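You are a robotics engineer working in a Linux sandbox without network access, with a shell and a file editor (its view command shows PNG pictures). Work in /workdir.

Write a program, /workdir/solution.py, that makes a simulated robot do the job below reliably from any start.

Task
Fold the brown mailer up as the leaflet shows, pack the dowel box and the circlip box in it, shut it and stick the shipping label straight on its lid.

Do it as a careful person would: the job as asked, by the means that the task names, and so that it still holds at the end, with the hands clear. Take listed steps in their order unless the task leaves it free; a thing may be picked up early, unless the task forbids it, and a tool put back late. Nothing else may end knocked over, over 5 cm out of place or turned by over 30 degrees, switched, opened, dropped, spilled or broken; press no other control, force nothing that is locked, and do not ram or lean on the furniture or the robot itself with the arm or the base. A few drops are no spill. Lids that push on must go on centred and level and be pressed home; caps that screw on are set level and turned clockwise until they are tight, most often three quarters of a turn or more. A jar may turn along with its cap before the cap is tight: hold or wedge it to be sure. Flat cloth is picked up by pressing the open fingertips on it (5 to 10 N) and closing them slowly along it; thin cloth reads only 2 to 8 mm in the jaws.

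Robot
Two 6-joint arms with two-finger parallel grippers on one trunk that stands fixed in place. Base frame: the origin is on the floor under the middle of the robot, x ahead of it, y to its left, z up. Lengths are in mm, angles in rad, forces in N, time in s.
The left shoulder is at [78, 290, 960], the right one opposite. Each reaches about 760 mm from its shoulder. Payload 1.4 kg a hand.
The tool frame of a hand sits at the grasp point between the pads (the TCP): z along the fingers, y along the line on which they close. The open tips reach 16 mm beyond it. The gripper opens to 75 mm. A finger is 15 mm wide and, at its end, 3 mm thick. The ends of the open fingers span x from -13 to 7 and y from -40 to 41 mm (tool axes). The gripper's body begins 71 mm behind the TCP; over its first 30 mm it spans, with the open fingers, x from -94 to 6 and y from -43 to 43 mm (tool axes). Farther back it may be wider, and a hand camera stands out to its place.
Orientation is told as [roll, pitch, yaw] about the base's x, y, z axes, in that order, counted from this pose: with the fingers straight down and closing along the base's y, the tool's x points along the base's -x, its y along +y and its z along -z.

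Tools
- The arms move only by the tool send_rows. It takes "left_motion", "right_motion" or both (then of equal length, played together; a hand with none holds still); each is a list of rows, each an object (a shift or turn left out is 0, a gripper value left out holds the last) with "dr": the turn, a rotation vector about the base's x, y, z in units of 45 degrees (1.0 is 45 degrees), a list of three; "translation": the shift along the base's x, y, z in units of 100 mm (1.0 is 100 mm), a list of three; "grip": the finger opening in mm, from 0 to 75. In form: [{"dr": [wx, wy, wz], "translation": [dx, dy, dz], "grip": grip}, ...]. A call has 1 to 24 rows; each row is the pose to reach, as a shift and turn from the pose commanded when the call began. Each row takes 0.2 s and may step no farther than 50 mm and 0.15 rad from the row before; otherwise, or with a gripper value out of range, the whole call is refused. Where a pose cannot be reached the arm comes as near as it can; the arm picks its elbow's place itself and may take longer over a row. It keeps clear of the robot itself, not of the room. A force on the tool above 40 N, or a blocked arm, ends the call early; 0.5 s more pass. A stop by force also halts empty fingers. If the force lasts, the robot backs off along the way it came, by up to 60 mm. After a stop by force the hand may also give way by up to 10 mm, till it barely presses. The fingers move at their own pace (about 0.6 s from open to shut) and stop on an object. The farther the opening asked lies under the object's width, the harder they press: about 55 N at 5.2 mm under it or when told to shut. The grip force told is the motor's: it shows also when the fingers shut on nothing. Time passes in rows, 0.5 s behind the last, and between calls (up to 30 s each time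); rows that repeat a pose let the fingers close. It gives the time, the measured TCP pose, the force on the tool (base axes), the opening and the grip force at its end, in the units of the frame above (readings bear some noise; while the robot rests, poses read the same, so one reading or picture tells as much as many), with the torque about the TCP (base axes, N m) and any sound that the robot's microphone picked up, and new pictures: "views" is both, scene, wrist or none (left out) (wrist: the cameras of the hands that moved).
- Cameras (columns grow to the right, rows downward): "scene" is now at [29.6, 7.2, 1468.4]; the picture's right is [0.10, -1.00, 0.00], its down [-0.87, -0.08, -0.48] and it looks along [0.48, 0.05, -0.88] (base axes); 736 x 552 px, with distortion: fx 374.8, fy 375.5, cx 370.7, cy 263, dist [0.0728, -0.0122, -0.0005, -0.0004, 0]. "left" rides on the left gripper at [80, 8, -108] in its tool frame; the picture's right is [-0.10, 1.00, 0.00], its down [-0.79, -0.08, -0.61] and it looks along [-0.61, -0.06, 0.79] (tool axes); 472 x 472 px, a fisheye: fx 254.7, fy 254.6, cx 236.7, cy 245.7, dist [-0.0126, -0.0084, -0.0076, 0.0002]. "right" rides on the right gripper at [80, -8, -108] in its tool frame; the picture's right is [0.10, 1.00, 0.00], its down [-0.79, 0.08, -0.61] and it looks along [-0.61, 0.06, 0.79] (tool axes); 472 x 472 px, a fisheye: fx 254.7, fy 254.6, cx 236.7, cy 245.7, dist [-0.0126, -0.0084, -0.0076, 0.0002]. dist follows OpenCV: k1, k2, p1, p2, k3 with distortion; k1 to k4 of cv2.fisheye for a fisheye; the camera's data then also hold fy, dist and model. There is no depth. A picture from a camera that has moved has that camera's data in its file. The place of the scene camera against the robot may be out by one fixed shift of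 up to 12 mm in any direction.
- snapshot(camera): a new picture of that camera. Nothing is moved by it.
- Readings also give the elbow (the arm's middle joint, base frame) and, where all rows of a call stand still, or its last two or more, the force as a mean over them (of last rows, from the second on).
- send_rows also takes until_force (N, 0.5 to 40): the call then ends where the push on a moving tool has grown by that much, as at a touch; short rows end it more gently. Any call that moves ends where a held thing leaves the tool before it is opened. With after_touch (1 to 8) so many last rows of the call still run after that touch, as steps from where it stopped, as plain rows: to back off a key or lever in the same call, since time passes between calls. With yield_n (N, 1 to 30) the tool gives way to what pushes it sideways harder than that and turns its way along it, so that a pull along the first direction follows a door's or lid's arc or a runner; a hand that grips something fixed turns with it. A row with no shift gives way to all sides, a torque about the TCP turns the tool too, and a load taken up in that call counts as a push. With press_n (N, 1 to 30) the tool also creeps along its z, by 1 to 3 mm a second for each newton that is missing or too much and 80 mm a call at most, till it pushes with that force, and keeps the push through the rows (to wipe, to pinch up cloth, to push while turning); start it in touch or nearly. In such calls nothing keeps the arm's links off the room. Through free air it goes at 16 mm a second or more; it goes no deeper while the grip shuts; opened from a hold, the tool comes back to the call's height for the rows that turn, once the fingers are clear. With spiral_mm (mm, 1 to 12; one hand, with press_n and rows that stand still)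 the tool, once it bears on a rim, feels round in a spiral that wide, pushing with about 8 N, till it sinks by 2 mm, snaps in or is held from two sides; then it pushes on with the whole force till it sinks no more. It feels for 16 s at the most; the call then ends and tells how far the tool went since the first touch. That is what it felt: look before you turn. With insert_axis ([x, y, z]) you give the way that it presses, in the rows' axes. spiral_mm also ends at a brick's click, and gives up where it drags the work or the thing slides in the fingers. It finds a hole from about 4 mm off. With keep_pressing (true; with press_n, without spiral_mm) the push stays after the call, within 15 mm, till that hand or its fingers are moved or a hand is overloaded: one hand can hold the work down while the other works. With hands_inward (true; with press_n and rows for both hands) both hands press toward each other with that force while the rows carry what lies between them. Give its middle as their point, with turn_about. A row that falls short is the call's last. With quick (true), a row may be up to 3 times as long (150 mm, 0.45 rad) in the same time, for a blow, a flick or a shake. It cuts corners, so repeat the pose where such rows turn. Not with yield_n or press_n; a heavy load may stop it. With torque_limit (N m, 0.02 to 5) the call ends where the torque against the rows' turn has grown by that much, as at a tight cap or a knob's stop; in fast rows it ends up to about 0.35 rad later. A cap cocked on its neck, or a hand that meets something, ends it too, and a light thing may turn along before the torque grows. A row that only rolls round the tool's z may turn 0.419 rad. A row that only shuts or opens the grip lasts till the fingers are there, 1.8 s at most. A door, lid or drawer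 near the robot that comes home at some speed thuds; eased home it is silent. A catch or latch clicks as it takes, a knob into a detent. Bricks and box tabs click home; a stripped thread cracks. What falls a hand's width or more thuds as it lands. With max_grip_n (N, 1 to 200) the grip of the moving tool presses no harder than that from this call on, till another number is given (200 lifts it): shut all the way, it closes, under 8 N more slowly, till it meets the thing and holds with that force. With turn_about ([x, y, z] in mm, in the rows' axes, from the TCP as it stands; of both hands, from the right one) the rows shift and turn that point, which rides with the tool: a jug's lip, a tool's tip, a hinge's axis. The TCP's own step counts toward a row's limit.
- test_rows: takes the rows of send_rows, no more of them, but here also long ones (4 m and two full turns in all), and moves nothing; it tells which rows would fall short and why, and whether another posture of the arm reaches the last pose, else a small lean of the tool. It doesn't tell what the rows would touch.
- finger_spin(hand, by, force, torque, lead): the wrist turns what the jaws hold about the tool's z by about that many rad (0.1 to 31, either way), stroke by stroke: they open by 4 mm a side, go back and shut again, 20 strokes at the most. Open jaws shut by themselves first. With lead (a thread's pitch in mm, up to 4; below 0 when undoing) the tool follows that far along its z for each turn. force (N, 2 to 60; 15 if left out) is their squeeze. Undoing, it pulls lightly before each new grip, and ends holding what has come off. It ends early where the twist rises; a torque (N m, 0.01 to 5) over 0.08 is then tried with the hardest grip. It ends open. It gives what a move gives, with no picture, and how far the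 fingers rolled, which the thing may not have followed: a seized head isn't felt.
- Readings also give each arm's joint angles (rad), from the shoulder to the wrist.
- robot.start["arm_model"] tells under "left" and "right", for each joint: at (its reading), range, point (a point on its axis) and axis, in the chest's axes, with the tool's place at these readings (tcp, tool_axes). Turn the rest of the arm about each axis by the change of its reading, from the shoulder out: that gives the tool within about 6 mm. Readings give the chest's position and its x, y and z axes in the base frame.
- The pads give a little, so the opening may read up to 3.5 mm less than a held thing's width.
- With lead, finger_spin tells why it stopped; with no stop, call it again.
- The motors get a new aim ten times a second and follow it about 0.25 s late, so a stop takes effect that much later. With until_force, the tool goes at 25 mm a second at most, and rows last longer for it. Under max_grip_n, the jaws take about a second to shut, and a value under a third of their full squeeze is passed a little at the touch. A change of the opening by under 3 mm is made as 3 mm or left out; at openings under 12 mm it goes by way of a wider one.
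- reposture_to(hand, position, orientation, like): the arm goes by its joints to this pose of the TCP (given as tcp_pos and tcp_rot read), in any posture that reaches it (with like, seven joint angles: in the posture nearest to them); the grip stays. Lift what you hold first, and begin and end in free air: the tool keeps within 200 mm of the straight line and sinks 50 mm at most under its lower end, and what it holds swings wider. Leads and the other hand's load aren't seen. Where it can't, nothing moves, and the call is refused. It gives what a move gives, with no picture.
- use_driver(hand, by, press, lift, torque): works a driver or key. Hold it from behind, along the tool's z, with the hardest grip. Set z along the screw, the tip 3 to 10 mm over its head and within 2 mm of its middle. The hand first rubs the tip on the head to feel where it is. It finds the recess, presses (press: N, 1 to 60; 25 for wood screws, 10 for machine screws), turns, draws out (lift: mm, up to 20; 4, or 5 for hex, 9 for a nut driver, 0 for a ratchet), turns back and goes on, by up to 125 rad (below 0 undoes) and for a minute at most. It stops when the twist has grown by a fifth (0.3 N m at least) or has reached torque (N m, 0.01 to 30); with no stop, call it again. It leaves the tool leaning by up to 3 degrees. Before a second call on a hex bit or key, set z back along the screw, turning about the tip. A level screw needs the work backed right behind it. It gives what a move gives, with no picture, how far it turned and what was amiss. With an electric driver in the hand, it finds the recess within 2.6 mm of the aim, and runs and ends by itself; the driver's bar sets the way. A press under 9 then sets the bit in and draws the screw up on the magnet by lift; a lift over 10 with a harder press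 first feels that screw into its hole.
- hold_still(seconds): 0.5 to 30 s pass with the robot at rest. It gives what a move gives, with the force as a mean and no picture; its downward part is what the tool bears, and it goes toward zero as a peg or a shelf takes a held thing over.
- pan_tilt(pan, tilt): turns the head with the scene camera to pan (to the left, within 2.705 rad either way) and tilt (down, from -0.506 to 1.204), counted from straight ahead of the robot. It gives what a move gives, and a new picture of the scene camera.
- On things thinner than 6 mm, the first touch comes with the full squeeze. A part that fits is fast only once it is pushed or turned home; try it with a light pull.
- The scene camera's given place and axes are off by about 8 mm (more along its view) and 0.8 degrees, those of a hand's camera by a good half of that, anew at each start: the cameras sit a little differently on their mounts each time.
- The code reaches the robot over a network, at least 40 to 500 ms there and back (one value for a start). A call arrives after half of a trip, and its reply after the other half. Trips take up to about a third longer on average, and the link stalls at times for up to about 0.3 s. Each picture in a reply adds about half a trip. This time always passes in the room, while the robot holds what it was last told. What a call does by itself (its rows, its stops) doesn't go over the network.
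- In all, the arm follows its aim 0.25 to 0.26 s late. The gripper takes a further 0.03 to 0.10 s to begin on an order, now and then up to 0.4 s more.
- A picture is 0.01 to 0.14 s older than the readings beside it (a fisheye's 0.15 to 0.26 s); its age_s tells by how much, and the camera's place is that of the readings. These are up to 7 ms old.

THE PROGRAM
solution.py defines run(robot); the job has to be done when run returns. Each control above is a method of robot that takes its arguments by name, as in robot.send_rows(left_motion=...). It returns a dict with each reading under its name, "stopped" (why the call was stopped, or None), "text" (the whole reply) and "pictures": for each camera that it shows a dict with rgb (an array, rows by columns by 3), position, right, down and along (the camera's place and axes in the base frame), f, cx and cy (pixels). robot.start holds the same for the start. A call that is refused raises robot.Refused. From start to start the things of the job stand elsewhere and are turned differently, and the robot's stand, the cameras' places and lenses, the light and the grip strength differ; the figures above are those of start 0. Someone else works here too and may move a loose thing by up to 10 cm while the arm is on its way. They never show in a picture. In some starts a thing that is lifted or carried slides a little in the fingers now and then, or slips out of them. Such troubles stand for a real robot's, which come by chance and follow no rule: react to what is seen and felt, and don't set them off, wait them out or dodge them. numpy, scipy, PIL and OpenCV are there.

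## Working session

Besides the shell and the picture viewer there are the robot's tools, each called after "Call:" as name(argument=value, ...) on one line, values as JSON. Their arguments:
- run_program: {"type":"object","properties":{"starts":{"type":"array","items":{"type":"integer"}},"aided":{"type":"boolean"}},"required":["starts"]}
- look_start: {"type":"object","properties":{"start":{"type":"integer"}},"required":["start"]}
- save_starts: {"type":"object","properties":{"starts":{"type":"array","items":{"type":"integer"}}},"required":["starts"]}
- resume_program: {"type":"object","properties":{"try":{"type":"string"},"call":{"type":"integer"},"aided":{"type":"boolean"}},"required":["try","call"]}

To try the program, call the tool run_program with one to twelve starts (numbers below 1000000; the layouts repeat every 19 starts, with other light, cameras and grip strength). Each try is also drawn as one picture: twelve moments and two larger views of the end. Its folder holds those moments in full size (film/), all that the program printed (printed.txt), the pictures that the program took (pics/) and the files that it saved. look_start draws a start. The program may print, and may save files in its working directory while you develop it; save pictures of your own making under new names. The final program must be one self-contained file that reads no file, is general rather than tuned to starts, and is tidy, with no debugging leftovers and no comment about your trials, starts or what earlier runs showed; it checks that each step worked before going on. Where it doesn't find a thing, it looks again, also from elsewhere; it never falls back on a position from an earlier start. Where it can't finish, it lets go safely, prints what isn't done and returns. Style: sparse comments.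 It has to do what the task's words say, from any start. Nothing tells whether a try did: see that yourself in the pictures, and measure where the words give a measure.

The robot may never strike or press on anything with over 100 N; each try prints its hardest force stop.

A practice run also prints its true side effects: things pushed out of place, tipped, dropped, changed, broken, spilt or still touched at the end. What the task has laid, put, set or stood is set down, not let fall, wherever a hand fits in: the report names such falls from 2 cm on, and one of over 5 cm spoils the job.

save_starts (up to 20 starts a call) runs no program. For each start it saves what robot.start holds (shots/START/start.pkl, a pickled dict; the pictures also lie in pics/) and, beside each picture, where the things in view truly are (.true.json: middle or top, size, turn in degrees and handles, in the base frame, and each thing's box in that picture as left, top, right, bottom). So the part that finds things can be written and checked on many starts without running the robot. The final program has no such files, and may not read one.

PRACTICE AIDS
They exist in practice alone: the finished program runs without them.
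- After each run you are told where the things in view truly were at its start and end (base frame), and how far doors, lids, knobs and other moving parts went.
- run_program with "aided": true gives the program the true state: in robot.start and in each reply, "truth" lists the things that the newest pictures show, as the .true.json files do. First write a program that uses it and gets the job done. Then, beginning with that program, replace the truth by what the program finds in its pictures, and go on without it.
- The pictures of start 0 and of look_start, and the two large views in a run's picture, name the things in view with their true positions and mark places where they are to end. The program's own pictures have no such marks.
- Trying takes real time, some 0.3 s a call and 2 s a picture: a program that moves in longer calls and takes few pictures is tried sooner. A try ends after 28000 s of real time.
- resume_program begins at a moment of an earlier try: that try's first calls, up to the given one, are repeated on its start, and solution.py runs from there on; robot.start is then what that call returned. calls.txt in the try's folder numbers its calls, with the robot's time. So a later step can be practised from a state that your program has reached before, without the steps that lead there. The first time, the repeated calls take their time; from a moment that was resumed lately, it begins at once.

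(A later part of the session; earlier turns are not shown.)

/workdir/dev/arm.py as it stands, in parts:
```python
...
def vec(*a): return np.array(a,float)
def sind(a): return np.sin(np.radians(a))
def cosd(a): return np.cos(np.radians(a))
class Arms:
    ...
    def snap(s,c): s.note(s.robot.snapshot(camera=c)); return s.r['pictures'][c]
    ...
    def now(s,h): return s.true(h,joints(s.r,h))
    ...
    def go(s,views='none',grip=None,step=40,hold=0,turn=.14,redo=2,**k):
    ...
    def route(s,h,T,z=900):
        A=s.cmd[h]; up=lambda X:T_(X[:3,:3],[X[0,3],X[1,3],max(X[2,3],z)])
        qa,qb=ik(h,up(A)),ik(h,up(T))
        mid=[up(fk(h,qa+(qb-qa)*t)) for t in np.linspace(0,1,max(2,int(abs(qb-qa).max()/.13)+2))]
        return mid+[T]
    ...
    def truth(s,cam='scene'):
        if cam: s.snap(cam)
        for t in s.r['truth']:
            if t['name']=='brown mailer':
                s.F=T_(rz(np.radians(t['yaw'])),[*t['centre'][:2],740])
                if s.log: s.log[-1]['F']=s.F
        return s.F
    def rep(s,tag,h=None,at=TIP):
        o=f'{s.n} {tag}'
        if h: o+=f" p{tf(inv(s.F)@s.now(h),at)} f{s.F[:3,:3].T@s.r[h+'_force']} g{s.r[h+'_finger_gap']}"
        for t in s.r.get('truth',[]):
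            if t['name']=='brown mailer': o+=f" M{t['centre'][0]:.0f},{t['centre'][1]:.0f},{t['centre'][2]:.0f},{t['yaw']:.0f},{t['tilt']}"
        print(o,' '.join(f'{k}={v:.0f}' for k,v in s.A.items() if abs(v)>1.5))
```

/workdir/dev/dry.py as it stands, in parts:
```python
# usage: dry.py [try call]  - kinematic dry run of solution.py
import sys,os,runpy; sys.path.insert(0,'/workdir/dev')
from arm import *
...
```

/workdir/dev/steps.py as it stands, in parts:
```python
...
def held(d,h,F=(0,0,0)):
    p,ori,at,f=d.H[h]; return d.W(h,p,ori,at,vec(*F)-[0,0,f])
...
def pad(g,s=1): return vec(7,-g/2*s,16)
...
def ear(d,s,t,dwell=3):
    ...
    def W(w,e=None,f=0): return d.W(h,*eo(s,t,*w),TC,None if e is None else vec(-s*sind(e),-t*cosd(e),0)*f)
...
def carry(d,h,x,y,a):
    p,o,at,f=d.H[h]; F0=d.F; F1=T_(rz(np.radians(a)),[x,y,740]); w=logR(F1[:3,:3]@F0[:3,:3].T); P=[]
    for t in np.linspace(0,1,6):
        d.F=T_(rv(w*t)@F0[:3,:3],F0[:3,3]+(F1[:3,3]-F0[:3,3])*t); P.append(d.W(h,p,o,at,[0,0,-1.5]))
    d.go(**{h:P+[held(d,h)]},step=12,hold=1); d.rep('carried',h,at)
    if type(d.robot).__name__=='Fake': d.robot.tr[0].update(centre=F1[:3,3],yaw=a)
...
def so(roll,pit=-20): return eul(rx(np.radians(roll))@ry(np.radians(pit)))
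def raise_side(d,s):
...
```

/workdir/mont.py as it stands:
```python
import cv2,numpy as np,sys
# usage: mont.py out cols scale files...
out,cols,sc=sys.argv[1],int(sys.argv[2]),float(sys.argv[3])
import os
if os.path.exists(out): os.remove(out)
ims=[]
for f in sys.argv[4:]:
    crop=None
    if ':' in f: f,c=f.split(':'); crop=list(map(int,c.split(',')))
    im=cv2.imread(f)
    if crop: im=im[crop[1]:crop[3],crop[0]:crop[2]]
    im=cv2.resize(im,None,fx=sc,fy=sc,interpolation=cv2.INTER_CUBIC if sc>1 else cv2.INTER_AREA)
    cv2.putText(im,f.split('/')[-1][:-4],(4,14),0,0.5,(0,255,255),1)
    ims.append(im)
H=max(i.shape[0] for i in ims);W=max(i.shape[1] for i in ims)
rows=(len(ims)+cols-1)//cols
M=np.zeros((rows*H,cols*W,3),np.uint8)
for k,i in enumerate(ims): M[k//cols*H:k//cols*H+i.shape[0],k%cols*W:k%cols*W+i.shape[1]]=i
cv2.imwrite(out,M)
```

Call:
resume_program(try="062_start0", call=91, aided=true)

```text
start 0: the program ran to its end; ended at 238 s after 7 calls; force stops 0; side effects: mb mailer left back ear is still touched; mb mailer left dust is still touched; picture: runs/065_start0/film.png
truly, at the start (base frame, mm): brown mailer middle [323.0, 43.0, 741.0], turned -91.0 degrees; dowel box middle [564.0, -256.0, 748.0], turned -102.0 degrees; brown mailer inside top [327.0, 42.0, 743.0], turned -91.0 degrees; circlip box middle [464.0, -216.0, 749.0], turned -3.0 degrees; shipping label middle [511.0, 326.0, 815.0], turned -60.0 degrees; brown mailer left outer wall middle [325.0, 162.0, 741.0], turned to -0.0 degrees (shut 90.0, open 0.0); brown mailer left wall top middle [326.0, 195.0, 741.0], turned to 0.0 degrees (shut 90.0, open 0.0); brown mailer left front ear middle [242.0, 153.0, 741.0], turned to -0.0 degrees (shut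 90.0, open 0.0); brown mailer left inner wall middle [326.0, 229.0, 741.0], turned to 0.0 degrees (shut 90.0, open 0.0); brown mailer left back ear middle [408.0, 150.0, 741.0], turned to 0.0 degrees (shut 90.0, open 0.0); brown mailer front wall middle [239.0, 44.0, 741.0], turned to 0.0 degrees (shut 90.0, open 0.0); brown mailer back wall middle [408.0, 41.0, 741.0], turned to -0.0 degrees (shut 90.0, open 0.0); brown mailer left lid wing middle [493.0, 139.0, 741.0], turned to 0.0 degrees (shut 90.0, open 0.0); brown mailer lid middle [491.0, 40.0, 741.0], turned to -0.0 degrees (shut 90.0, open 0.0); brown mailer right front ear middle [238.0, -65.0, 741.0], turned to -0.0 degrees (shut 90.0, open 0.0); brown mailer right outer wall middle [321.0, -76.0, 741.0], turned to -0.0 degrees (shut 90.0, open 0.0)
truly, at the end (base frame, mm): brown mailer middle [394.0, 14.0, 742.0], turned -74.0 degrees; dowel box middle [564.0, -256.0, 748.0], turned -102.0 degrees; brown mailer inside top [398.0, 15.0, 743.0], turned -74.0 degrees; circlip box middle [464.0, -216.0, 749.0], turned -3.0 degrees; shipping label middle [511.0, 326.0, 815.0], turned -60.0 degrees; brown mailer right outer wall middle [418.0, -71.0, 772.0], turned to 89.7 degrees (shut 90.0, open 0.0); brown mailer right inner wall middle [416.0, -64.0, 774.0], turned to 102.0 degrees (shut 90.0, open 0.0); brown mailer left back ear middle [420.0, 134.0, 771.0], turned to -6.9 degrees (shut 90.0, open 0.0); brown mailer right front ear middle [385.0, -77.0, 773.0], turned to 89.5 degrees (shut 90.0, open 0.0); brown mailer right wall top middle [417.0, -68.0, 803.0], turned to 77.2 degrees (shut 90.0, open 0.0); brown mailer left lid wing middle [446.0, 132.0, 848.0], turned to -5.1 degrees (shut 90.0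, open 0.0); brown mailer left outer wall middle [363.0, 129.0, 742.0], turned to 0.6 degrees (shut 90.0, open 0.0); brown mailer left wall top middle [354.0, 162.0, 742.0], turned to 0.2 degrees (shut 90.0, open 0.0); brown mailer left inner wall middle [345.0, 194.0, 743.0], turned to -0.0 degrees (shut 90.0, open 0.0); brown mailer front wall middle [339.0, -1.0, 772.0], turned to 83.7 degrees (shut 90.0, open 0.0); brown mailer back wall middle [446.0, 29.0, 772.0], turned to 90.8 degrees (shut 90.0, open 0.0)
truly, parts that move: brown mailer left outer wall turns from 90 (shut) to 0 (open) degrees: -0 at the start, -0 to 0.6 on the way, 0.6 at the end; brown mailer left wall top turns from 90 (shut) to 0 (open) degrees: 0 at the start, 0 to 0.2 on the way, 0.2 at the end; brown mailer left front ear turns from 90 (shut) to 0 (open) degrees: -0 at the start, -0 to -0 on the way, -0 at the end; brown mailer left inner wall turns from 90 (shut) to 0 (open) degrees: 0 at the start, 0 to 0 on the way, -0 at the end; brown mailer left back ear turns from 90 (shut) to 0 (open) degrees: 0 at the start, -7.6 to 0 on the way, -6.9 at the end; brown mailer front wall turns from 90 (shut) to 0 (open) degrees: 0 at the start, 0 to 84.1 on the way, 83.7 at the end; brown mailer back wall turns from 90 (shut) to 0 (open) degrees: -0 at the start, -0 to 90.9 on the way, 90.8 at the end; brown mailer left lid wing turns from 90 (shut) to 0 (open) degrees: 0 at the start, -5.7 to 0 on the way, -5.1 at the end
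restored 0.0 91 /workdir/runs/062_start0/cmd.pkl
92 shut p[80.5 -5.5 38.9] f[ 0.4 -0.6  2.2] g9.1 M395,14,742,-74,0 rwt=61 riw=119 row=90 lbe=-8 rfe=90 llw=-6 fw=84
93 eased p[79.1 -5.8 38.8] f[ 1.  -0.4  0.2] g9.1 M395,14,742,-74,0 rwt=61 riw=119 row=90 lbe=-8 rfe=90 llw=-6 fw=84
6.2
94 down p[79.  -5.5 38.5] f[ 0.8 -2.6  5.3] g9.1 M395,14,742,-74,0 rwt=61 riw=119 row=90 lbe=-7 rfe=90 llw=-6 fw=84
95 down p[78.5 -3.2 29.5] f[ 0.5 -3.2  7.6] g10.1 M395,14,741,-74,0 rwt=75 riw=105 row=90 lbe=-8 rfe=90 llw=-6 fw=84 bw=91
96 down p[78.9 -0.2 18.1] f[ 0.5 -0.7  5.4] g9.8 M396,14,741,-74,0 rwt=77 riw=103 row=90 lbe=-8 rfe=90 llw=-6 fw=84 bw=91
97 down p[79.1  2.2  6.4] f[ 1.1 -1.3  5. ] g9.8 M396,14,741,-74,0 rwt=78 riw=102 row=90 lbe=-8 rfe=90 llw=-6 fw=84 bw=91
98 opened p[73.7 -9.6  4.2] f[ 0.3 -0.4 -0.2] g25.9 M394,14,742,-74,0 rwt=77 riw=102 row=90 lbe=-7 rfe=90 llw=-5 fw=84 bw=91
real 34
```

```bash
cd /workdir
cat > solution.py <<'E'
import sys; sys.path.insert(0,'/workdir/dev')
from steps import *
@wrap
def run(d):
    d.truth(None); s=1; h='right'
    d.go(right=[d.W(h,(85,-10,85),so(0),CA)],step=25); o=(90,-8,0); at=vec(-3,0,14.5)
    d.go(right=[d.W(h,(88,-10,90),(45,-8,0),at),d.W(h,(85,0,80),o,at)],grip=0,step=25,hold=1); d.rep('above',h,at)
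    for F in (3,8,15,28):
        d.go(right=[d.W(h,(85,0,65),o,at,(0,0,-F))],step=4,hold=1); d.rep('press',h,at)
    d.go(right=[d.W(h,(85,0,90),o,at)],step=20,hold=1); d.rep('off',h,at)
    p,o,at,f=d.H.pop('left'); h='left'
    d.go(left=[d.W(h,p,o,at)]*2+[d.W(h,p+[-30,2,22],o,at),d.W(h,p+[-70,-10,70],o,at)],grip=[10,24,24,24],step=20,views='scene'); d.rep('free')
E
python3 dev/dry.py 065 98
```

```text
restored 0.0 98 /workdir/runs/065_start0/cmd.pkl
real 3
dry ok 106 calls 12 s
```

Call:
resume_program(try="065_start0", call=98, aided=true)

```text
start 0: the program ran to its end; ended at 257 s after 8 calls; force stops 0; side effects: none; picture: runs/066_start0/film.png
truly, at the start (base frame, mm): brown mailer middle [323.0, 43.0, 741.0], turned -91.0 degrees; dowel box middle [564.0, -256.0, 748.0], turned -102.0 degrees; brown mailer inside top [327.0, 42.0, 743.0], turned -91.0 degrees; circlip box middle [464.0, -216.0, 749.0], turned -3.0 degrees; shipping label middle [511.0, 326.0, 815.0], turned -60.0 degrees; brown mailer left outer wall middle [325.0, 162.0, 741.0], turned to -0.0 degrees (shut 90.0, open 0.0); brown mailer left wall top middle [326.0, 195.0, 741.0], turned to 0.0 degrees (shut 90.0, open 0.0); brown mailer left front ear middle [242.0, 153.0, 741.0], turned to -0.0 degrees (shut 90.0, open 0.0); brown mailer left inner wall middle [326.0, 229.0, 741.0], turned to 0.0 degrees (shut 90.0, open 0.0); brown mailer left back ear middle [408.0, 150.0, 741.0], turned to 0.0 degrees (shut 90.0, open 0.0); brown mailer front wall middle [239.0, 44.0, 741.0], turned to 0.0 degrees (shut 90.0, open 0.0); brown mailer back wall middle [408.0, 41.0, 741.0], turned to -0.0 degrees (shut 90.0, open 0.0); brown mailer left lid wing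 middle [493.0, 139.0, 741.0], turned to 0.0 degrees (shut 90.0, open 0.0); brown mailer lid middle [491.0, 40.0, 741.0], turned to -0.0 degrees (shut 90.0, open 0.0); brown mailer right front ear middle [238.0, -65.0, 741.0], turned to -0.0 degrees (shut 90.0, open 0.0); brown mailer right outer wall middle [321.0, -76.0, 741.0], turned to -0.0 degrees (shut 90.0, open 0.0)
truly, at the end (base frame, mm): brown mailer middle [404.0, 8.0, 741.0], turned -78.0 degrees; dowel box middle [564.0, -256.0, 748.0], turned -102.0 degrees; brown mailer inside top [408.0, 9.0, 743.0], turned -78.0 degrees; circlip box middle [464.0, -216.0, 749.0], turned -3.0 degrees; shipping label middle [511.0, 326.0, 815.0], turned -60.0 degrees; brown mailer right wall top middle [421.0, -76.0, 803.0], turned to 80.4 degrees (shut 90.0, open 0.0); brown mailer right inner wall middle [420.0, -72.0, 774.0], turned to 98.8 degrees (shut 90.0, open 0.0); brown mailer right outer wall middle [422.0, -79.0, 772.0], turned to 89.6 degrees (shut 90.0, open 0.0); brown mailer right front ear middle [391.0, -82.0, 771.0], turned to 89.5 degrees (shut 90.0, open 0.0); brown mailer right lid wing middle [502.0, -73.0, 848.0], turned to -1.2 degrees (shut 90.0, open 0.0); brown mailer left lid wing middle [461.0, 121.0, 848.0], turned to -1.5 degrees (shut 90.0, open 0.0); brown mailer front wall middle [350.0, -4.0, 772.0], turned to 88.0 degrees (shut 90.0, open 0.0); brown mailer lid middle [481.0, 24.0, 848.0], turned to -30.1 degrees (shut 90.0, open 0.0); brown mailer back wall middle [456.0, 19.0, 772.0], turned to 90.8 degrees (shut 90.0, open 0.0); brown mailer left back ear middle [437.0, 126.0, 771.0], turned to -8.0 degrees (shut 90.0, open 0.0); brown mailer left inner wall middle [366.0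, 190.0, 742.0], turned to -0.0 degrees (shut 90.0, open 0.0)
truly, parts that move: brown mailer left outer wall turns from 90 (shut) to 0 (open) degrees: -0 at the start, -0 to 0.6 on the way, 0.6 at the end; brown mailer left wall top turns from 90 (shut) to 0 (open) degrees: 0 at the start, 0 to 0.2 on the way, 0.2 at the end; brown mailer left front ear turns from 90 (shut) to 0 (open) degrees: -0 at the start, -12.8 to -0 on the way, -12.8 at the end; brown mailer left inner wall turns from 90 (shut) to 0 (open) degrees: 0 at the start, 0 to 0 on the way, -0 at the end; brown mailer left back ear turns from 90 (shut) to 0 (open) degrees: 0 at the start, -8 to 0 on the way, -8 at the end; brown mailer front wall turns from 90 (shut) to 0 (open) degrees: 0 at the start, 0 to 88 on the way, 88 at the end; brown mailer back wall turns from 90 (shut) to 0 (open) degrees: -0 at the start, -0 to 90.9 on the way, 90.8 at the end; brown mailer left lid wing turns from 90 (shut) to 0 (open) degrees: 0 at the start, -5.7 to 0 on the way, -1.5 at the end
restored 0.0 98 /workdir/runs/065_start0/cmd.pkl
100 above p[85.6  0.4 81.2] f[0.1 0.1 0.6] g0.0 M394,14,741,-75,0 lbe=-7 rwt=77 llw=-5 riw=102 row=90 rfe=90 fw=84 lid=-30
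101 press p[85.6 -2.4 65.6] f[0.3 0.7 4.3] g0.0 M394,14,742,-75,0 lbe=-7 rwt=80 llw=-5 riw=99 row=90 rfe=89 fw=84 lid=-30 bw=91
102 !! heard: click, click
102 press p[85.6 -2.3 65.2] f[0.  0.5 8.6] g0.0 M394,14,742,-75,0 lbe=-7 rwt=80 llw=-5 riw=99 row=90 rfe=90 fw=88 lid=-30 bw=91
103 press p[85.7 -3.8 63.5] f[-0.   0.2 14.6] g0.0 M394,14,742,-75,0 lbe=-7 rwt=80 llw=-5 riw=99 row=90 rfe=90 fw=88 lid=-30 bw=91
104 press p[86.3 -6.2 61.1] f[ 0.5  1.1 26.9] g0.0 M394,14,742,-75,0 lbe=-7 rwt=80 llw=-5 riw=99 row=90 rfe=90 fw=88 lid=-30 bw=91
105 off p[86.7 -1.4 83. ] f[-0.5  0.3 -0.2] g0.0 M394,14,742,-75,0 lbe=-7 rwt=80 llw=-5 riw=99 row=90 rfe=90 fw=88 lid=-30 bw=91 lfe=-13
106 free M404,8,741,-78,0 lbe=-8 rwt=80 riw=99 row=90 rfe=90 fw=88 lid=-30 bw=91 lfe=-13
real 40
```

```bash
cd /workdir
cat > solution.py <<'E'
import sys; sys.path.insert(0,'/workdir/dev')
from steps import *
@wrap
def run(d):
    d.truth(None); s=1; h='right'
    def I(X,z,r,g,F=None): return d.W(h,(X*s,-10,z),so(r*s),pad(g,-s),F)
    d.go(right=[I(80,35,-3,10)],grip=0,step=6,hold=4,max_grip_n=18,redo=0); d.rep('shut',h,pad(10,-s))
    d.go(right=[I(80,35,-3,10)],grip=0,step=6,hold=4,max_grip_n=2,redo=0); d.rep('eased',h,pad(10,-s)); print(d.r['right_grip_force'])
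    for z in (24,12,0,-12,-24):
        d.go(right=[I(80,z,-3,10)],step=4,hold=1); d.rep('down',h,pad(10,-s))
        if tf(inv(d.F)@d.now(h),CA)[2]<8: break
    d.go(right=[I(72,8,-3,26)],grip=26,step=6,hold=2,max_grip_n=200); d.rep('opened',h,pad(26,-s))
E

```

```text
(no output)
```

Call:
resume_program(try="059_start0", call=83, aided=true)

```text
start 0: the program ran to its end; ended at 225 s after 8 calls; force stops 0; side effects: mb mailer front is still touched; mb mailer right inner is still touched; picture: runs/067_start0/film.png
truly, at the start (base frame, mm): brown mailer middle [323.0, 43.0, 741.0], turned -91.0 degrees; dowel box middle [564.0, -256.0, 748.0], turned -102.0 degrees; brown mailer inside top [327.0, 42.0, 743.0], turned -91.0 degrees; circlip box middle [464.0, -216.0, 749.0], turned -3.0 degrees; shipping label middle [511.0, 326.0, 815.0], turned -60.0 degrees; brown mailer left outer wall middle [325.0, 162.0, 741.0], turned to -0.0 degrees (shut 90.0, open 0.0); brown mailer left wall top middle [326.0, 195.0, 741.0], turned to 0.0 degrees (shut 90.0, open 0.0); brown mailer left front ear middle [242.0, 153.0, 741.0], turned to -0.0 degrees (shut 90.0, open 0.0); brown mailer left inner wall middle [326.0, 229.0, 741.0], turned to 0.0 degrees (shut 90.0, open 0.0); brown mailer left back ear middle [408.0, 150.0, 741.0], turned to 0.0 degrees (shut 90.0, open 0.0); brown mailer front wall middle [239.0, 44.0, 741.0], turned to 0.0 degrees (shut 90.0, open 0.0); brown mailer back wall middle [408.0, 41.0, 741.0], turned to -0.0 degrees (shut 90.0, open 0.0); brown mailer left lid wing middle [493.0, 139.0, 741.0], turned to 0.0 degrees (shut 90.0, open 0.0); brown mailer lid middle [491.0, 40.0, 741.0], turned to -0.0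 degrees (shut 90.0, open 0.0); brown mailer right front ear middle [238.0, -65.0, 741.0], turned to -0.0 degrees (shut 90.0, open 0.0); brown mailer right outer wall middle [321.0, -76.0, 741.0], turned to -0.0 degrees (shut 90.0, open 0.0)
truly, at the end (base frame, mm): brown mailer middle [387.0, 28.0, 742.0], turned -84.0 degrees; dowel box middle [564.0, -256.0, 748.0], turned -102.0 degrees; brown mailer inside top [391.0, 29.0, 744.0], turned -84.0 degrees; circlip box middle [464.0, -216.0, 749.0], turned -3.0 degrees; shipping label middle [511.0, 326.0, 815.0], turned -60.0 degrees; brown mailer right outer wall middle [397.0, -59.0, 774.0], turned to 89.4 degrees (shut 90.0, open 0.0); brown mailer right inner wall middle [396.0, -49.0, 777.0], turned to 105.8 degrees (shut 90.0, open 0.0); brown mailer right front ear middle [365.0, -59.0, 774.0], turned to 89.4 degrees (shut 90.0, open 0.0); brown mailer right wall top middle [397.0, -56.0, 805.0], turned to 65.3 degrees (shut 90.0, open 0.0); brown mailer right back ear middle [431.0, -52.0, 775.0], turned to 89.4 degrees (shut 90.0, open 0.0); brown mailer left front ear middle [315.0, 130.0, 770.0], turned to -12.8 degrees (shut 90.0, open 0.0); brown mailer front wall middle [332.0, 23.0, 772.0], turned to 86.0 degrees (shut 90.0, open 0.0); brown mailer left outer wall middle [375.0, 147.0, 742.0], turned to 0.7 degrees (shut 90.0, open 0.0); brown mailer back wall middle [445.0, 35.0, 772.0], turned to 82.4 degrees (shut 90.0, open 0.0); brown mailer left wall top middle [371.0, 180.0, 742.0], turned to 0.2 degrees (shut 90.0, open 0.0); brown mailer right lid wing middle [492.0, -60.0, 845.0], turned to -1.3 degrees (shut 90.0, open 0.0)
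truly, parts that move: brown mailer left outer wall turns from 90 (shut) to 0 (open) degrees: -0 at the start, -0 to 1.3 on the way, 0.7 at the end; brown mailer left wall top turns from 90 (shut) to 0 (open) degrees: 0 at the start, 0 to 0.4 on the way, 0.2 at the end; brown mailer left front ear turns from 90 (shut) to 0 (open) degrees: -0 at the start, -28.5 to -0 on the way, -12.8 at the end; brown mailer left inner wall turns from 90 (shut) to 0 (open) degrees: 0 at the start, 0 to 0 on the way, -0 at the end; brown mailer left back ear turns from 90 (shut) to 0 (open) degrees: 0 at the start, -30 to 0.1 on the way, -12.9 at the end; brown mailer front wall turns from 90 (shut) to 0 (open) degrees: 0 at the start, 0 to 147.2 on the way, 86 at the end; brown mailer back wall turns from 90 (shut) to 0 (open) degrees: -0 at the start, -0 to 149.1 on the way, 82.4 at the end; brown mailer left lid wing turns from 90 (shut) to 0 (open) degrees: 0 at the start, 0 to 0.1 on the way, 0.1 at the end
restored 0.0 84 /workdir/runs/060_start0/cmd.pkl
85 shut p[79.5 -8.7 36.8] f[0.9 0.7 2.1] g9.4 M385,27,741,-84,0 rwt=65 riw=115 row=90 rfe=90 rbe=90 lfe=-13 fw=86 bw=82
86 eased p[79.6 -9.5 36.3] f[ 0.5 -1.3  1.7] g9.1 M385,27,742,-84,0 rwt=65 riw=115 row=90 rfe=90 rbe=90 lfe=-13 fw=86 bw=82
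19.2
87 down p[80.5 -8.4 35.9] f[ 2.  -3.7  8.3] g9.1 M385,27,741,-84,0 rwt=65 riw=115 row=90 rfe=90 rbe=90 lfe=-13 fw=86 bw=82
88 down p[80.4 -8.  36. ] f[ 1.8 -4.4 14. ] g9.1 M385,27,742,-84,0 rwt=64 riw=115 row=90 rfe=90 rbe=90 lfe=-13 fw=86 bw=82
89 down p[79.6 -8.3 35.3] f[ 2.5 -6.2 18.6] g9.1 M385,27,741,-84,0 rwt=65 riw=115 row=90 rfe=90 rbe=90 lfe=-13 fw=86 bw=82
90 down p[79.5 -7.8 34.4] f[ 4.5 -8.  25.1] g9.1 M385,28,742,-84,0 rwt=66 riw=114 row=90 rfe=90 rbe=90 lfe=-13 fw=86 bw=82
91 down p[76.   1.1 24.8] f[ 5.2 -7.5 25.5] g9.6 M389,32,742,-83,0 rwt=70 riw=110 row=90 rfe=90 rbe=90 lfe=-13 fw=86 bw=82
92 opened p[69.8 -6.2  6.6] f[-0.3  0.3 -0.6] g26.4 M387,28,742,-84,0 rwt=65 riw=106 row=89 rfe=89 rbe=89 lfe=-13 fw=86 bw=82
real 43
```

```bash
cd /workdir
cat > solution.py <<'E'
import sys; sys.path.insert(0,'/workdir/dev')
from steps import *
@wrap
def run(d):
    d.truth(None); s=1; h='right'
    def I(X,Y,z,r,p,g,F=None): return d.W(h,(X*s,Y,z),so(r*s,p),pad(g,-s),F)
    d.go(right=[I(66,5,30,-8,-34,29),I(66,20,24,-5,-46,29)],grip=29,step=6,hold=1); d.rep('pitched',h,pad(29,-s))
    d.go(right=[I(80,20,24,-1,-46,9)],grip=8.8,step=6,hold=4,redo=0); d.rep('shut',h,pad(9,-s)); print(d.r['right_grip_force'])
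    for z,F in ((10,6),(8,12),(8,18),(8,24)):
        d.go(right=[I(80,20,z,-1,-46,9,(0,0,-F))],step=5,hold=1); d.rep('down',h,pad(9,-s)); print(d.r['right_grip_force'])
    d.go(right=[I(72,20,16,-3,-46,26)],grip=26,step=6,hold=2); d.rep('opened',h,pad(26,-s))
E
python3 dev/dry.py 061 87
```

```text
restored 0.0 87 /workdir/runs/061_start0/cmd.pkl
0
0
0
0
clamp right 1.25
0
real 3
dry ok 94 calls 9 s
```

Call:
resume_program(try="061_start0", call=87, aided=true)

```text
start 0: the program ran to its end; ended at 237 s after 8 calls; force stops 1, the hardest at 40 N; side effects: mb mailer left back ear is still touched; mb mailer left dust is still touched; mb mailer right roll is still touched; picture: runs/068_start0/film.png
truly, at the start (base frame, mm): brown mailer middle [323.0, 43.0, 741.0], turned -91.0 degrees; dowel box middle [564.0, -256.0, 748.0], turned -102.0 degrees; brown mailer inside top [327.0, 42.0, 743.0], turned -91.0 degrees; circlip box middle [464.0, -216.0, 749.0], turned -3.0 degrees; shipping label middle [511.0, 326.0, 815.0], turned -60.0 degrees; brown mailer left outer wall middle [325.0, 162.0, 741.0], turned to -0.0 degrees (shut 90.0, open 0.0); brown mailer left wall top middle [326.0, 195.0, 741.0], turned to 0.0 degrees (shut 90.0, open 0.0); brown mailer left front ear middle [242.0, 153.0, 741.0], turned to -0.0 degrees (shut 90.0, open 0.0); brown mailer left inner wall middle [326.0, 229.0, 741.0], turned to 0.0 degrees (shut 90.0, open 0.0); brown mailer left back ear middle [408.0, 150.0, 741.0], turned to 0.0 degrees (shut 90.0, open 0.0); brown mailer front wall middle [239.0, 44.0, 741.0], turned to 0.0 degrees (shut 90.0, open 0.0); brown mailer back wall middle [408.0, 41.0, 741.0], turned to -0.0 degrees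 (shut 90.0, open 0.0); brown mailer left lid wing middle [493.0, 139.0, 741.0], turned to 0.0 degrees (shut 90.0, open 0.0); brown mailer lid middle [491.0, 40.0, 741.0], turned to -0.0 degrees (shut 90.0, open 0.0); brown mailer right front ear middle [238.0, -65.0, 741.0], turned to -0.0 degrees (shut 90.0, open 0.0); brown mailer right outer wall middle [321.0, -76.0, 741.0], turned to -0.0 degrees (shut 90.0, open 0.0)
truly, at the end (base frame, mm): brown mailer middle [398.0, 15.0, 742.0], turned -74.0 degrees; dowel box middle [564.0, -256.0, 748.0], turned -102.0 degrees; brown mailer inside top [402.0, 16.0, 743.0], turned -74.0 degrees; circlip box middle [464.0, -216.0, 749.0], turned -3.0 degrees; shipping label middle [511.0, 326.0, 815.0], turned -60.0 degrees; brown mailer right inner wall middle [420.0, -64.0, 772.0], turned to 85.4 degrees (shut 90.0, open 0.0); brown mailer right outer wall middle [422.0, -70.0, 772.0], turned to 89.6 degrees (shut 90.0, open 0.0); brown mailer left back ear middle [422.0, 135.0, 771.0], turned to -7.0 degrees (shut 90.0, open 0.0); brown mailer right wall top middle [421.0, -67.0, 802.0], turned to 93.9 degrees (shut 90.0, open 0.0); brown mailer right front ear middle [391.0, -76.0, 771.0], turned to 89.5 degrees (shut 90.0, open 0.0); brown mailer left lid wing middle [448.0, 132.0, 848.0], turned to -5.0 degrees (shut 90.0, open 0.0); brown mailer left outer wall middle [365.0, 129.0, 742.0], turned to 0.6 degrees (shut 90.0, open 0.0); brown mailer left wall top middle [356.0, 162.0, 742.0], turned to 0.2 degrees (shut 90.0, open 0.0); brown mailer back wall middle [449.0, 29.0, 772.0], turned to 91.1 degrees (shut 90.0, open 0.0); brown mailer left inner wall middle [347.0, 194.0, 743.0], turned to -0.0 degrees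 (shut 90.0, open 0.0); brown mailer front wall middle [345.0, 0.0, 772.0], turned to 87.9 degrees (shut 90.0, open 0.0)
truly, parts that move: brown mailer left outer wall turns from 90 (shut) to 0 (open) degrees: -0 at the start, -0 to 0.7 on the way, 0.6 at the end; brown mailer left wall top turns from 90 (shut) to 0 (open) degrees: 0 at the start, 0 to 0.2 on the way, 0.2 at the end; brown mailer left front ear turns from 90 (shut) to 0 (open) degrees: -0 at the start, -0 to -0 on the way, -0 at the end; brown mailer left inner wall turns from 90 (shut) to 0 (open) degrees: 0 at the start, 0 to 0 on the way, -0 at the end; brown mailer left back ear turns from 90 (shut) to 0 (open) degrees: 0 at the start, -8.1 to 0 on the way, -7 at the end; brown mailer front wall turns from 90 (shut) to 0 (open) degrees: 0 at the start, 0 to 87.9 on the way, 87.9 at the end; brown mailer back wall turns from 90 (shut) to 0 (open) degrees: -0 at the start, -0 to 91.3 on the way, 91.1 at the end; brown mailer left lid wing turns from 90 (shut) to 0 (open) degrees: 0 at the start, -6.3 to 0 on the way, -5 at the end
restored 0.0 87 /workdir/runs/061_start0/cmd.pkl
88 pitched p[65.7 15.3 23.1] f[-0.8 -0.9  1.4] g29.3 M395,13,742,-75,0 riw=68 row=89 rwt=91 lbe=-7 rfe=89 llw=-6 bw=91
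89 shut p[79.3 20.1 25.9] f[ 0.5 -1.1  3.2] g9.1 M397,13,741,-73,0 riw=111 row=90 rwt=69 lbe=-8 rfe=90 llw=-6 bw=91
14.6
90 down p[80.3 20.7 23.3] f[ 2.1 -8.5 15.6] g9.1 M398,14,741,-73,0 riw=107 row=90 rwt=74 lbe=-8 rfe=90 llw=-6 bw=91
15.7
91 !! heard: click, click | stopped in row 9 (right hand): the held thing left the tool; the commanded pose is now the measured one
92 down p[80.  20.2 12.6] f[ 1.9 -4.5 17.4] g8.6 M398,15,742,-73,0 riw=97 row=90 rwt=83 lbe=-8 rfe=90 llw=-6 bw=91
55.4
93 down p[81.3 18.2  9.3] f[ 2.8 -6.2 24.4] g8.6 M399,15,742,-73,0 riw=97 row=90 rwt=84 lbe=-8 rfe=90 llw=-6 bw=91
55.3
clamp right 1.25
94 down p[81.1 17.5  8.6] f[ 3.  -5.3 24.6] g8.6 M399,15,742,-73,0 riw=97 row=90 rwt=84 lbe=-8 rfe=90 llw=-6 bw=91
54.7
95 !! stopped in row 2 (right hand): the force on the tool passed its limit at 40 N (the readings are from after the stop); the commanded pose is now the measured one
95 opened p[67.6 20.2  9.9] f[-0.5  0.9  1.3] g19.7 M398,15,742,-74,0 riw=85 row=90 rwt=94 lbe=-7 rfe=90 llw=-5 bw=91 fw=88
real 54
```

```bash
cd /workdir
cat >> dev/steps.py <<'E'
def holdside(d,s,f=12):
    h='right' if s>0 else 'left'; p=vec(85*s,-12,35); o=so(0,-20)
    d.go(**{h:d.route(h,d.W(h,p+[0,0,55],o,CA),850)},grip=36); d.go(**{h:[d.W(h,p,o,CA)]},step=20); d.go(**{h:[d.W(h,p,o,CA)]},grip=0,hold=3)
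    d.H[h]=(p,o,CA,f); d.go(**{h:held(d,h)},step=8); d.rep('side held',h,CA)
def roll2(d,s):
    h='right' if s>0 else 'left'
    U=lambda a:vec(s*cosd(a),0,sind(a)); N=lambda a:vec(-s*sind(a),0,cosd(a))
    G=lambda a,b,F=None,r=30:d.W(h,vec(88*s,-10,1.5)+U(a)*61.5+U((a+b)/2)*6.5+U(b)*r,so((90-b)*s),CA,F)
    d.go(**{h:[G(75,85),G(58,72)]},step=14); d.go(**{h:[G(58,72),G(58,72),G(58,72,r=80)]},grip=[10,30,30],step=20); d.rep('let go',h,CA)
    def I(X,z,r,g,F=None,Y=-10,p=-20): return d.W(h,(X*s,Y,z),so(r*s,p),pad(g,-s),F)
    d.go(**{h:[I(185,128,25,62),I(182,80,25,62)]},grip=62,step=25); d.rep('behind',h,pad(62,-s))
    d.go(**{h:[I(X,z,25,62,N(b)*f) for X,z,b,f in((155,88,70,.5),(125,99,85,1),(95,104,105,1.5),(66,98,130,2.5))]},step=14,hold=1); d.rep('over',h,pad(62,-s))
    d.go(**{h:[I(50,84,20,60,N(155)*3),I(42,66,12,54,N(175)*3)]},grip=[60,54],step=8,hold=1); d.rep('flat',h,pad(54,-s))
    P=((40,52,6,51,-5,-24),(46,40,0,47,2,-30),(56,33,-5,39,10,-38),(66,26,-5,29,20,-46))
    d.go(**{h:[I(X,z,r,g,None,Y,p) for X,z,r,g,Y,p in P]},grip=[p[3] for p in P],step=7,hold=1); d.rep('down',h,pad(29,-s))
    d.go(**{h:[I(80,26,-1,9,None,20,-46)]},grip=8.8,step=6,hold=4,redo=0); d.rep('shut',h,pad(9,-s)); print(d.r[h+'_grip_force'])
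    for F in (8,14,20):
        d.go(**{h:[I(80,8,-1,9,(0,0,-F),20,-46)]},step=5,hold=1,redo=0); d.rep('slide',h,pad(9,-s))
        if 'click' in d.r['text']: break
    z=tf(inv(d.F)@d.now(h),CA)[2]
    d.go(**{h:[I(80,z+2,-1,9,None,20,-46)]},step=12,redo=0)
    d.go(**{h:[I(72,z+4,0,26,None,20,-46)]*2+[I(72,90,0,26,None,0,-35)]},grip=26,step=20); d.rep('opened',h,pad(26,-s))
E
cat > solution.py <<'E'
import sys; sys.path.insert(0,'/workdir/dev')
from steps import *
@wrap
def run(d):
    d.truth(None); holdside(d,1); carry(d,'right',370,-10,-95); d.truth(None)
    ear(d,-1,1); d.truth(None); ear(d,-1,-1); d.truth(None); raise_side(d,-1); d.truth(None); roll2(d,-1); d.snap('scene')
E
python3 dev/dry.py 066 106
```

```text
restored 0.0 106 /workdir/runs/066_start0/cmd.pkl
DRY call 133: hands gap 10 body height 157 plate 79
DRY call 134: hands gap 10 body height 111 plate 48
DRY call 140: hands gap 2 body height 38 plate 60
0
real 21
dry ok 147 calls 65 s
```

```bash
cd /workdir; sed -i 's/holdside(d,1)/gripwall(d,1,48,-38,14)/' solution.py; python3 dev/dry.py 066 106
```

```text
restored 0.0 106 /workdir/runs/066_start0/cmd.pkl
DRY call 139: hands gap 18 body height 38 plate 60
0
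real 14
dry ok 146 calls 61 s
```

Call:
resume_program(try="066_start0", call=106, aided=true)

```text
start 0: the program ran to its end; ended at 352 s after 40 calls; force stops 0; side effects: mb mailer front is still touched; picture: runs/069_start0/film.png
truly, at the start (base frame, mm): brown mailer middle [323.0, 43.0, 741.0], turned -91.0 degrees; dowel box middle [564.0, -256.0, 748.0], turned -102.0 degrees; brown mailer inside top [327.0, 42.0, 743.0], turned -91.0 degrees; circlip box middle [464.0, -216.0, 749.0], turned -3.0 degrees; shipping label middle [511.0, 326.0, 815.0], turned -60.0 degrees; brown mailer left outer wall middle [325.0, 162.0, 741.0], turned to -0.0 degrees (shut 90.0, open 0.0); brown mailer left wall top middle [326.0, 195.0, 741.0], turned to 0.0 degrees (shut 90.0, open 0.0); brown mailer left front ear middle [242.0, 153.0, 741.0], turned to -0.0 degrees (shut 90.0, open 0.0); brown mailer left inner wall middle [326.0, 229.0, 741.0], turned to 0.0 degrees (shut 90.0, open 0.0); brown mailer left back ear middle [408.0, 150.0, 741.0], turned to 0.0 degrees (shut 90.0, open 0.0); brown mailer front wall middle [239.0, 44.0, 741.0], turned to 0.0 degrees (shut 90.0, open 0.0); brown mailer back wall middle [408.0, 41.0, 741.0], turned to -0.0 degrees (shut 90.0, open 0.0); brown mailer left lid wing middle [493.0, 139.0, 741.0], turned to 0.0 degrees (shut 90.0, open 0.0); brown mailer lid middle [491.0, 40.0, 741.0], turned to -0.0 degrees (shut 90.0, open 0.0); brown mailer right front ear middle [238.0, -65.0, 741.0], turned to -0.0 degrees (shut 90.0, open 0.0); brown mailer right outer wall middle [321.0, -76.0, 741.0], turned to -0.0 degrees (shut 90.0, open 0.0)
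truly, at the end (base frame, mm): brown mailer middle [387.0, -25.0, 743.0], turned -104.0 degrees; dowel box middle [564.0, -256.0, 748.0], turned -102.0 degrees; brown mailer inside top [391.0, -26.0, 745.0], turned -104.0 degrees; circlip box middle [464.0, -216.0, 749.0], turned -3.0 degrees; brown mailer right front ear middle [336.0, -100.0, 772.0], turned to 89.5 degrees (shut 90.0, open 0.0); brown mailer front wall middle [333.0, -11.0, 772.0], turned to 88.5 degrees (shut 90.0, open 0.0); brown mailer right wall top middle [365.0, -107.0, 805.0], turned to 80.3 degrees (shut 90.0, open 0.0); brown mailer right inner wall middle [367.0, -104.0, 775.0], turned to 98.9 degrees (shut 90.0, open 0.0); brown mailer right outer wall middle [365.0, -110.0, 774.0], turned to 89.6 degrees (shut 90.0, open 0.0); brown mailer left back ear middle [438.0, 54.0, 773.0], turned to 80.5 degrees (shut 90.0, open 0.0); brown mailer left front ear middle [362.0, 94.0, 771.0], turned to 4.6 degrees (shut 90.0, open 0.0); brown mailer left lid wing middle [486.0, 53.0, 852.0], turned to -1.4 degrees (shut 90.0, open 0.0); brown mailer left inner wall middle [426.0, 134.0, 778.0], turned to 0.8 degrees (shut 90.0, open 0.0); brown mailer left outer wall middle [416.0, 91.0, 743.0], turned to 0.8 degrees (shut 90.0, open 0.0); brown mailer left wall top middle [424.0, 121.0, 747.0], turned to 65.6 degrees (shut 90.0, open 0.0); brown mailer back wall middle [439.0, -38.0, 775.0], turned to 90.3 degrees (shut 90.0, open 0.0)
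truly, parts that move: brown mailer left outer wall turns from 90 (shut) to 0 (open) degrees: -0 at the start, -0.1 to 3.2 on the way, 0.8 at the end; brown mailer left wall top turns from 90 (shut) to 0 (open) degrees: 0 at the start, 0 to 111.4 on the way, 65.6 at the end; brown mailer left front ear turns from 90 (shut) to 0 (open) degrees: -0 at the start, -23.5 to 7.3 on the way, 4.6 at the end; brown mailer left inner wall turns from 90 (shut) to 0 (open) degrees: 0 at the start, 0 to 12.8 on the way, 0.8 at the end; brown mailer left back ear turns from 90 (shut) to 0 (open) degrees: 0 at the start, -8.1 to 159.7 on the way, 80.5 at the end; brown mailer front wall turns from 90 (shut) to 0 (open) degrees: 0 at the start, 0 to 88.5 on the way, 88.5 at the end; brown mailer back wall turns from 90 (shut) to 0 (open) degrees: -0 at the start, -0 to 90.8 on the way, 90.3 at the end; brown mailer left lid wing turns from 90 (shut) to 0 (open) degrees: 0 at the start, -8.4 to 0 on the way, -1.4 at the end
 g36.5 M384,-16,743,-100,2 rfe=90 fw=87 rwt=80 riw=99 row=90 lbe=74 bw=90 liw=10 lwt=11 low=3 lfe=6
128 walk p[-207.3   24.9   36.6] f[-6.   1.6  1.2] g36.5 M384,-16,743,-101,2 rfe=90 fw=87 rwt=80 riw=99 row=90 lbe=74 bw=90 liw=11 lwt=11 low=2 lfe=6
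129 curl p[-173.1    8.3   47.8] f[-2.8  2.3 -0.8] g36.2 M384,-17,743,-101,1 rfe=90 fw=87 rwt=80 riw=99 row=90 lbe=74 bw=90 liw=13 lwt=43 low=3 lfe=6
130 grip p[-172.4    9.2   50.6] f[-2.   0.2  0.9] g2.2 M385,-17,743,-101,1 rfe=90 fw=88 rwt=80 riw=99 row=90 lbe=74 bw=90 liw=6 lwt=51 low=3 lfe=6
131 up p[-155.9    8.1   82.1] f[-5.6  1.2 -5.6] g2.2 M385,-12,751,-101,6 rfe=90 fw=87 rwt=80 riw=99 row=90 lbe=74 bw=90 liw=6 lwt=65 low=3 lfe=6
132 up p[-124.7    4.9  102.3] f[-12.5   2.3  -4.3] g2.2 M385,-12,760,-101,12 rfe=90 fw=87 rwt=80 riw=99 row=90 lbe=74 bw=90 liw=3 lwt=93 low=3 lfe=6
135 let go p[-143.6    3.8  145.3] f[-0.5 -0.6 -1.3] g30.0 M386,-11,753,-101,7 rfe=90 fw=88 rwt=80 riw=99 row=90 lbe=74 bw=90 lwt=49 low=3 lfe=6
136 behind p[-177.8    5.5   95. ] f[0.3 0.6 0.5] g62.2 M386,-12,752,-101,6 rfe=90 fw=88 rwt=80 riw=99 row=90 lbe=74 bw=90 lwt=48 lfe=6
137 over p[-66.5   1.8 107.3] f[-1.9  0.1  0.4] g62.4 M386,-12,751,-101,6 rfe=90 fw=88 rwt=80 riw=99 row=90 lbe=74 bw=90 liw=8 lwt=98 low=3 lfe=6
138 flat p[-66.7   5.7  70.3] f[-4.7  0.6 -0.3] g54.5 M386,-19,744,-102,2 rfe=90 fw=88 rwt=80 riw=99 row=90 lbe=74 bw=90 liw=9 lwt=98 low=3 lfe=6
139 down p[-91.4  32.6  42.9] f[-4.2 -1.9  3.2] g29.0 M387,-24,741,-104,0 rfe=90 fw=86 rwt=80 riw=99 row=90 lbe=74 bw=90 liw=8 lwt=99 low=2 lfe=7
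140 shut p[-110.7   35.6   44. ] f[-4.9 -0.9  3.3] g8.9 M387,-25,741,-104,0 rfe=90 fw=87 rwt=80 riw=99 row=90 lbe=74 bw=90 liw=9 lwt=99 low=2 lfe=7
3.0
141 slide p[-114.    34.1   25.3] f[-5.3 -0.3  8.2] g9.8 M387,-25,741,-104,0 rfe=90 fw=87 rwt=80 riw=99 row=90 lbe=74 bw=90 liw=2 lwt=110 lfe=6
142 slide p[-115.5   32.6   23.5] f[-4.9  2.1 12.5] g9.8 M387,-25,741,-104,0 rfe=90 fw=87 rwt=80 riw=99 row=90 lbe=74 bw=90 lwt=111 lfe=5
143 !! stopped in row 9 (left hand): the arm was blocked; the commanded pose is now the measured one
143 slide p[-120.4   39.3   30.6] f[-1.2  1.7  0.6] g8.4 M388,-25,742,-104,0 rfe=90 fw=87 rwt=80 riw=99 row=90 lbe=74 bw=90 liw=4 lwt=101 low=2 lfe=5
144 !! stopped in row 1 (left hand): the held thing left the tool; the commanded pose is now the measured one
145 opened p[-74.7  -0.8  86. ] f[0.3 0.2 0.1] g26.4 M387,-25,743,-104,2 rfe=90 fw=88 rwt=80 riw=99 row=90 lbe=80 bw=90 lwt=66 lfe=5
real 211
```

```bash
cd /workdir; head -22 runs/069*/printed.txt | cut -c1-220; python3 mont.py v/a.png 3 0.8 $(ls runs/069*/film/*.png | sed -n '3p;5p;6p;7p;8p;9p' | sed 's/$/:200,150,560,420/')
```

```text
restored 0.0 106 /workdir/runs/066_start0/cmd.pkl
109 wall held p[ 50.9 -60.1  41.1] f[-1.1 -2.1 13.9] g2.4 M403,6,743,-80,1 rfe=90 fw=88 rwt=80 riw=99 row=90 lbe=-8 bw=91
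110 carried p[ 50.2 -50.9  41.2] f[-0.   0.5 13.3] g2.4 M381,-12,745,-97,4 rfe=90 fw=88 rwt=80 riw=99 row=90 lbe=-8 bw=91 lfe=-13
111 before p[-133.5  107.    53.5] f[-2.8 -0.9  2. ] g0.0 M382,-14,742,-98,0 rfe=89 fw=85 rwt=80 riw=99 row=90 llw=-8 lbe=-8 bw=91 lfe=-13
112 ear 50 p[-112.8   55.2   35. ] f[-1.8 -1.   1.1] g0.0 M382,-14,743,-99,2 rfe=90 fw=87 rwt=80 riw=99 row=90 llw=-3 lbe=14 bw=91 lfe=-13
113 ear 100 p[-86.9  43.1  30.2] f[-2.7  1.8  0.1] g0.0 M382,-14,742,-99,0 rfe=89 fw=85 rwt=80 riw=99 row=90 lbe=86 bw=91 lfe=-13
114 ear end p[-52.8  41.6  25.6] f[-1.5 -2.4 -0.9] g0.0 M382,-14,744,-99,3 rfe=90 fw=88 rwt=80 riw=99 row=90 llw=-2 lbe=160 bw=90 lfe=-13
115 dwell p[-52.8  41.6  25.6] f[-0.  -1.4  0.5] g0.0 M382,-14,744,-99,3 rfe=90 fw=88 rwt=80 riw=99 row=90 llw=-2 lbe=160 bw=90 lfe=-13
116 left M382,-14,744,-99,3 rfe=90 fw=88 rwt=80 riw=99 row=90 lbe=92 bw=90 lfe=-13
117 before p[-132.4  -77.5   30.3] f[-6.6 -0.9  6.6] g0.0 M382,-14,744,-99,3 rfe=90 fw=88 rwt=80 riw=99 row=90 lbe=92 bw=90 lfe=-24
118 ear 50 p[-116.6  -18.5   28.8] f[-0.2 -2.8  0.5] g0.0 M382,-14,744,-99,3 rfe=90 fw=88 rwt=80 riw=99 row=90 lbe=92 bw=90 lfe=6
119 ear 100 p[-82.4  -6.1  27.6] f[-0.4 -1.3 -0.7] g0.0 M382,-14,744,-99,3 rfe=90 fw=88 rwt=80 riw=99 row=90 lbe=95 bw=90 lfe=6
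120 ear end p[-48.6 -26.9  23.3] f[-1.   0.7 -0.3] g0.0 M382,-14,744,-99,3 rfe=90 fw=88 rwt=80 riw=99 row=90 lbe=92 bw=90 lfe=6
121 dwell p[-48.5 -26.4  23.3] f[-0.1  0.2 -0.7] g0.0 M382,-14,744,-99,3 rfe=90 fw=88 rwt=80 riw=99 row=90 lbe=92 bw=90 lfe=6
122 left M382,-14,744,-99,3 rfe=90 fw=87 rwt=80 riw=99 row=90 lbe=74 bw=90 lfe=6
127 pick p[-205.5   25.7   31.5] f[-5.3 -0.2  0.7] g36.5 M384,-16,743,-100,2 rfe=90 fw=87 rwt=80 riw=99 row=90 lbe=74 bw=90 liw=10 lwt=11 low=3 lfe=6
128 walk p[-207.3   24.9   36.6] f[-6.   1.6  1.2] g36.5 M384,-16,743,-101,2 rfe=90 fw=87 rwt=80 riw=99 row=90 lbe=74 bw=90 liw=11 lwt=11 low=2 lfe=6
129 curl p[-173.1    8.3   47.8] f[-2.8  2.3 -0.8] g36.2 M384,-17,743,-101,1 rfe=90 fw=87 rwt=80 riw=99 row=90 lbe=74 bw=90 liw=13 lwt=43 low=3 lfe=6
130 grip p[-172.4    9.2   50.6] f[-2.   0.2  0.9] g2.2 M385,-17,743,-101,1 rfe=90 fw=88 rwt=80 riw=99 row=90 lbe=74 bw=90 liw=6 lwt=51 low=3 lfe=6
131 up p[-155.9    8.1   82.1] f[-5.6  1.2 -5.6] g2.2 M385,-12,751,-101,6 rfe=90 fw=87 rwt=80 riw=99 row=90 lbe=74 bw=90 liw=6 lwt=65 low=3 lfe=6
132 up p[-124.7    4.9  102.3] f[-12.5   2.3  -4.3] g2.2 M385,-12,760,-101,12 rfe=90 fw=87 rwt=80 riw=99 row=90 lbe=74 bw=90 liw=3 lwt=93 low=3 lfe=6
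135 let go p[-143.6    3.8  145.3] f[-0.5 -0.6 -1.3] g30.0 M386,-11,753,-101,7 rfe=90 fw=88 rwt=80 riw=99 row=90 lbe=74 bw=90 lwt=49 low=3 lfe=6
```

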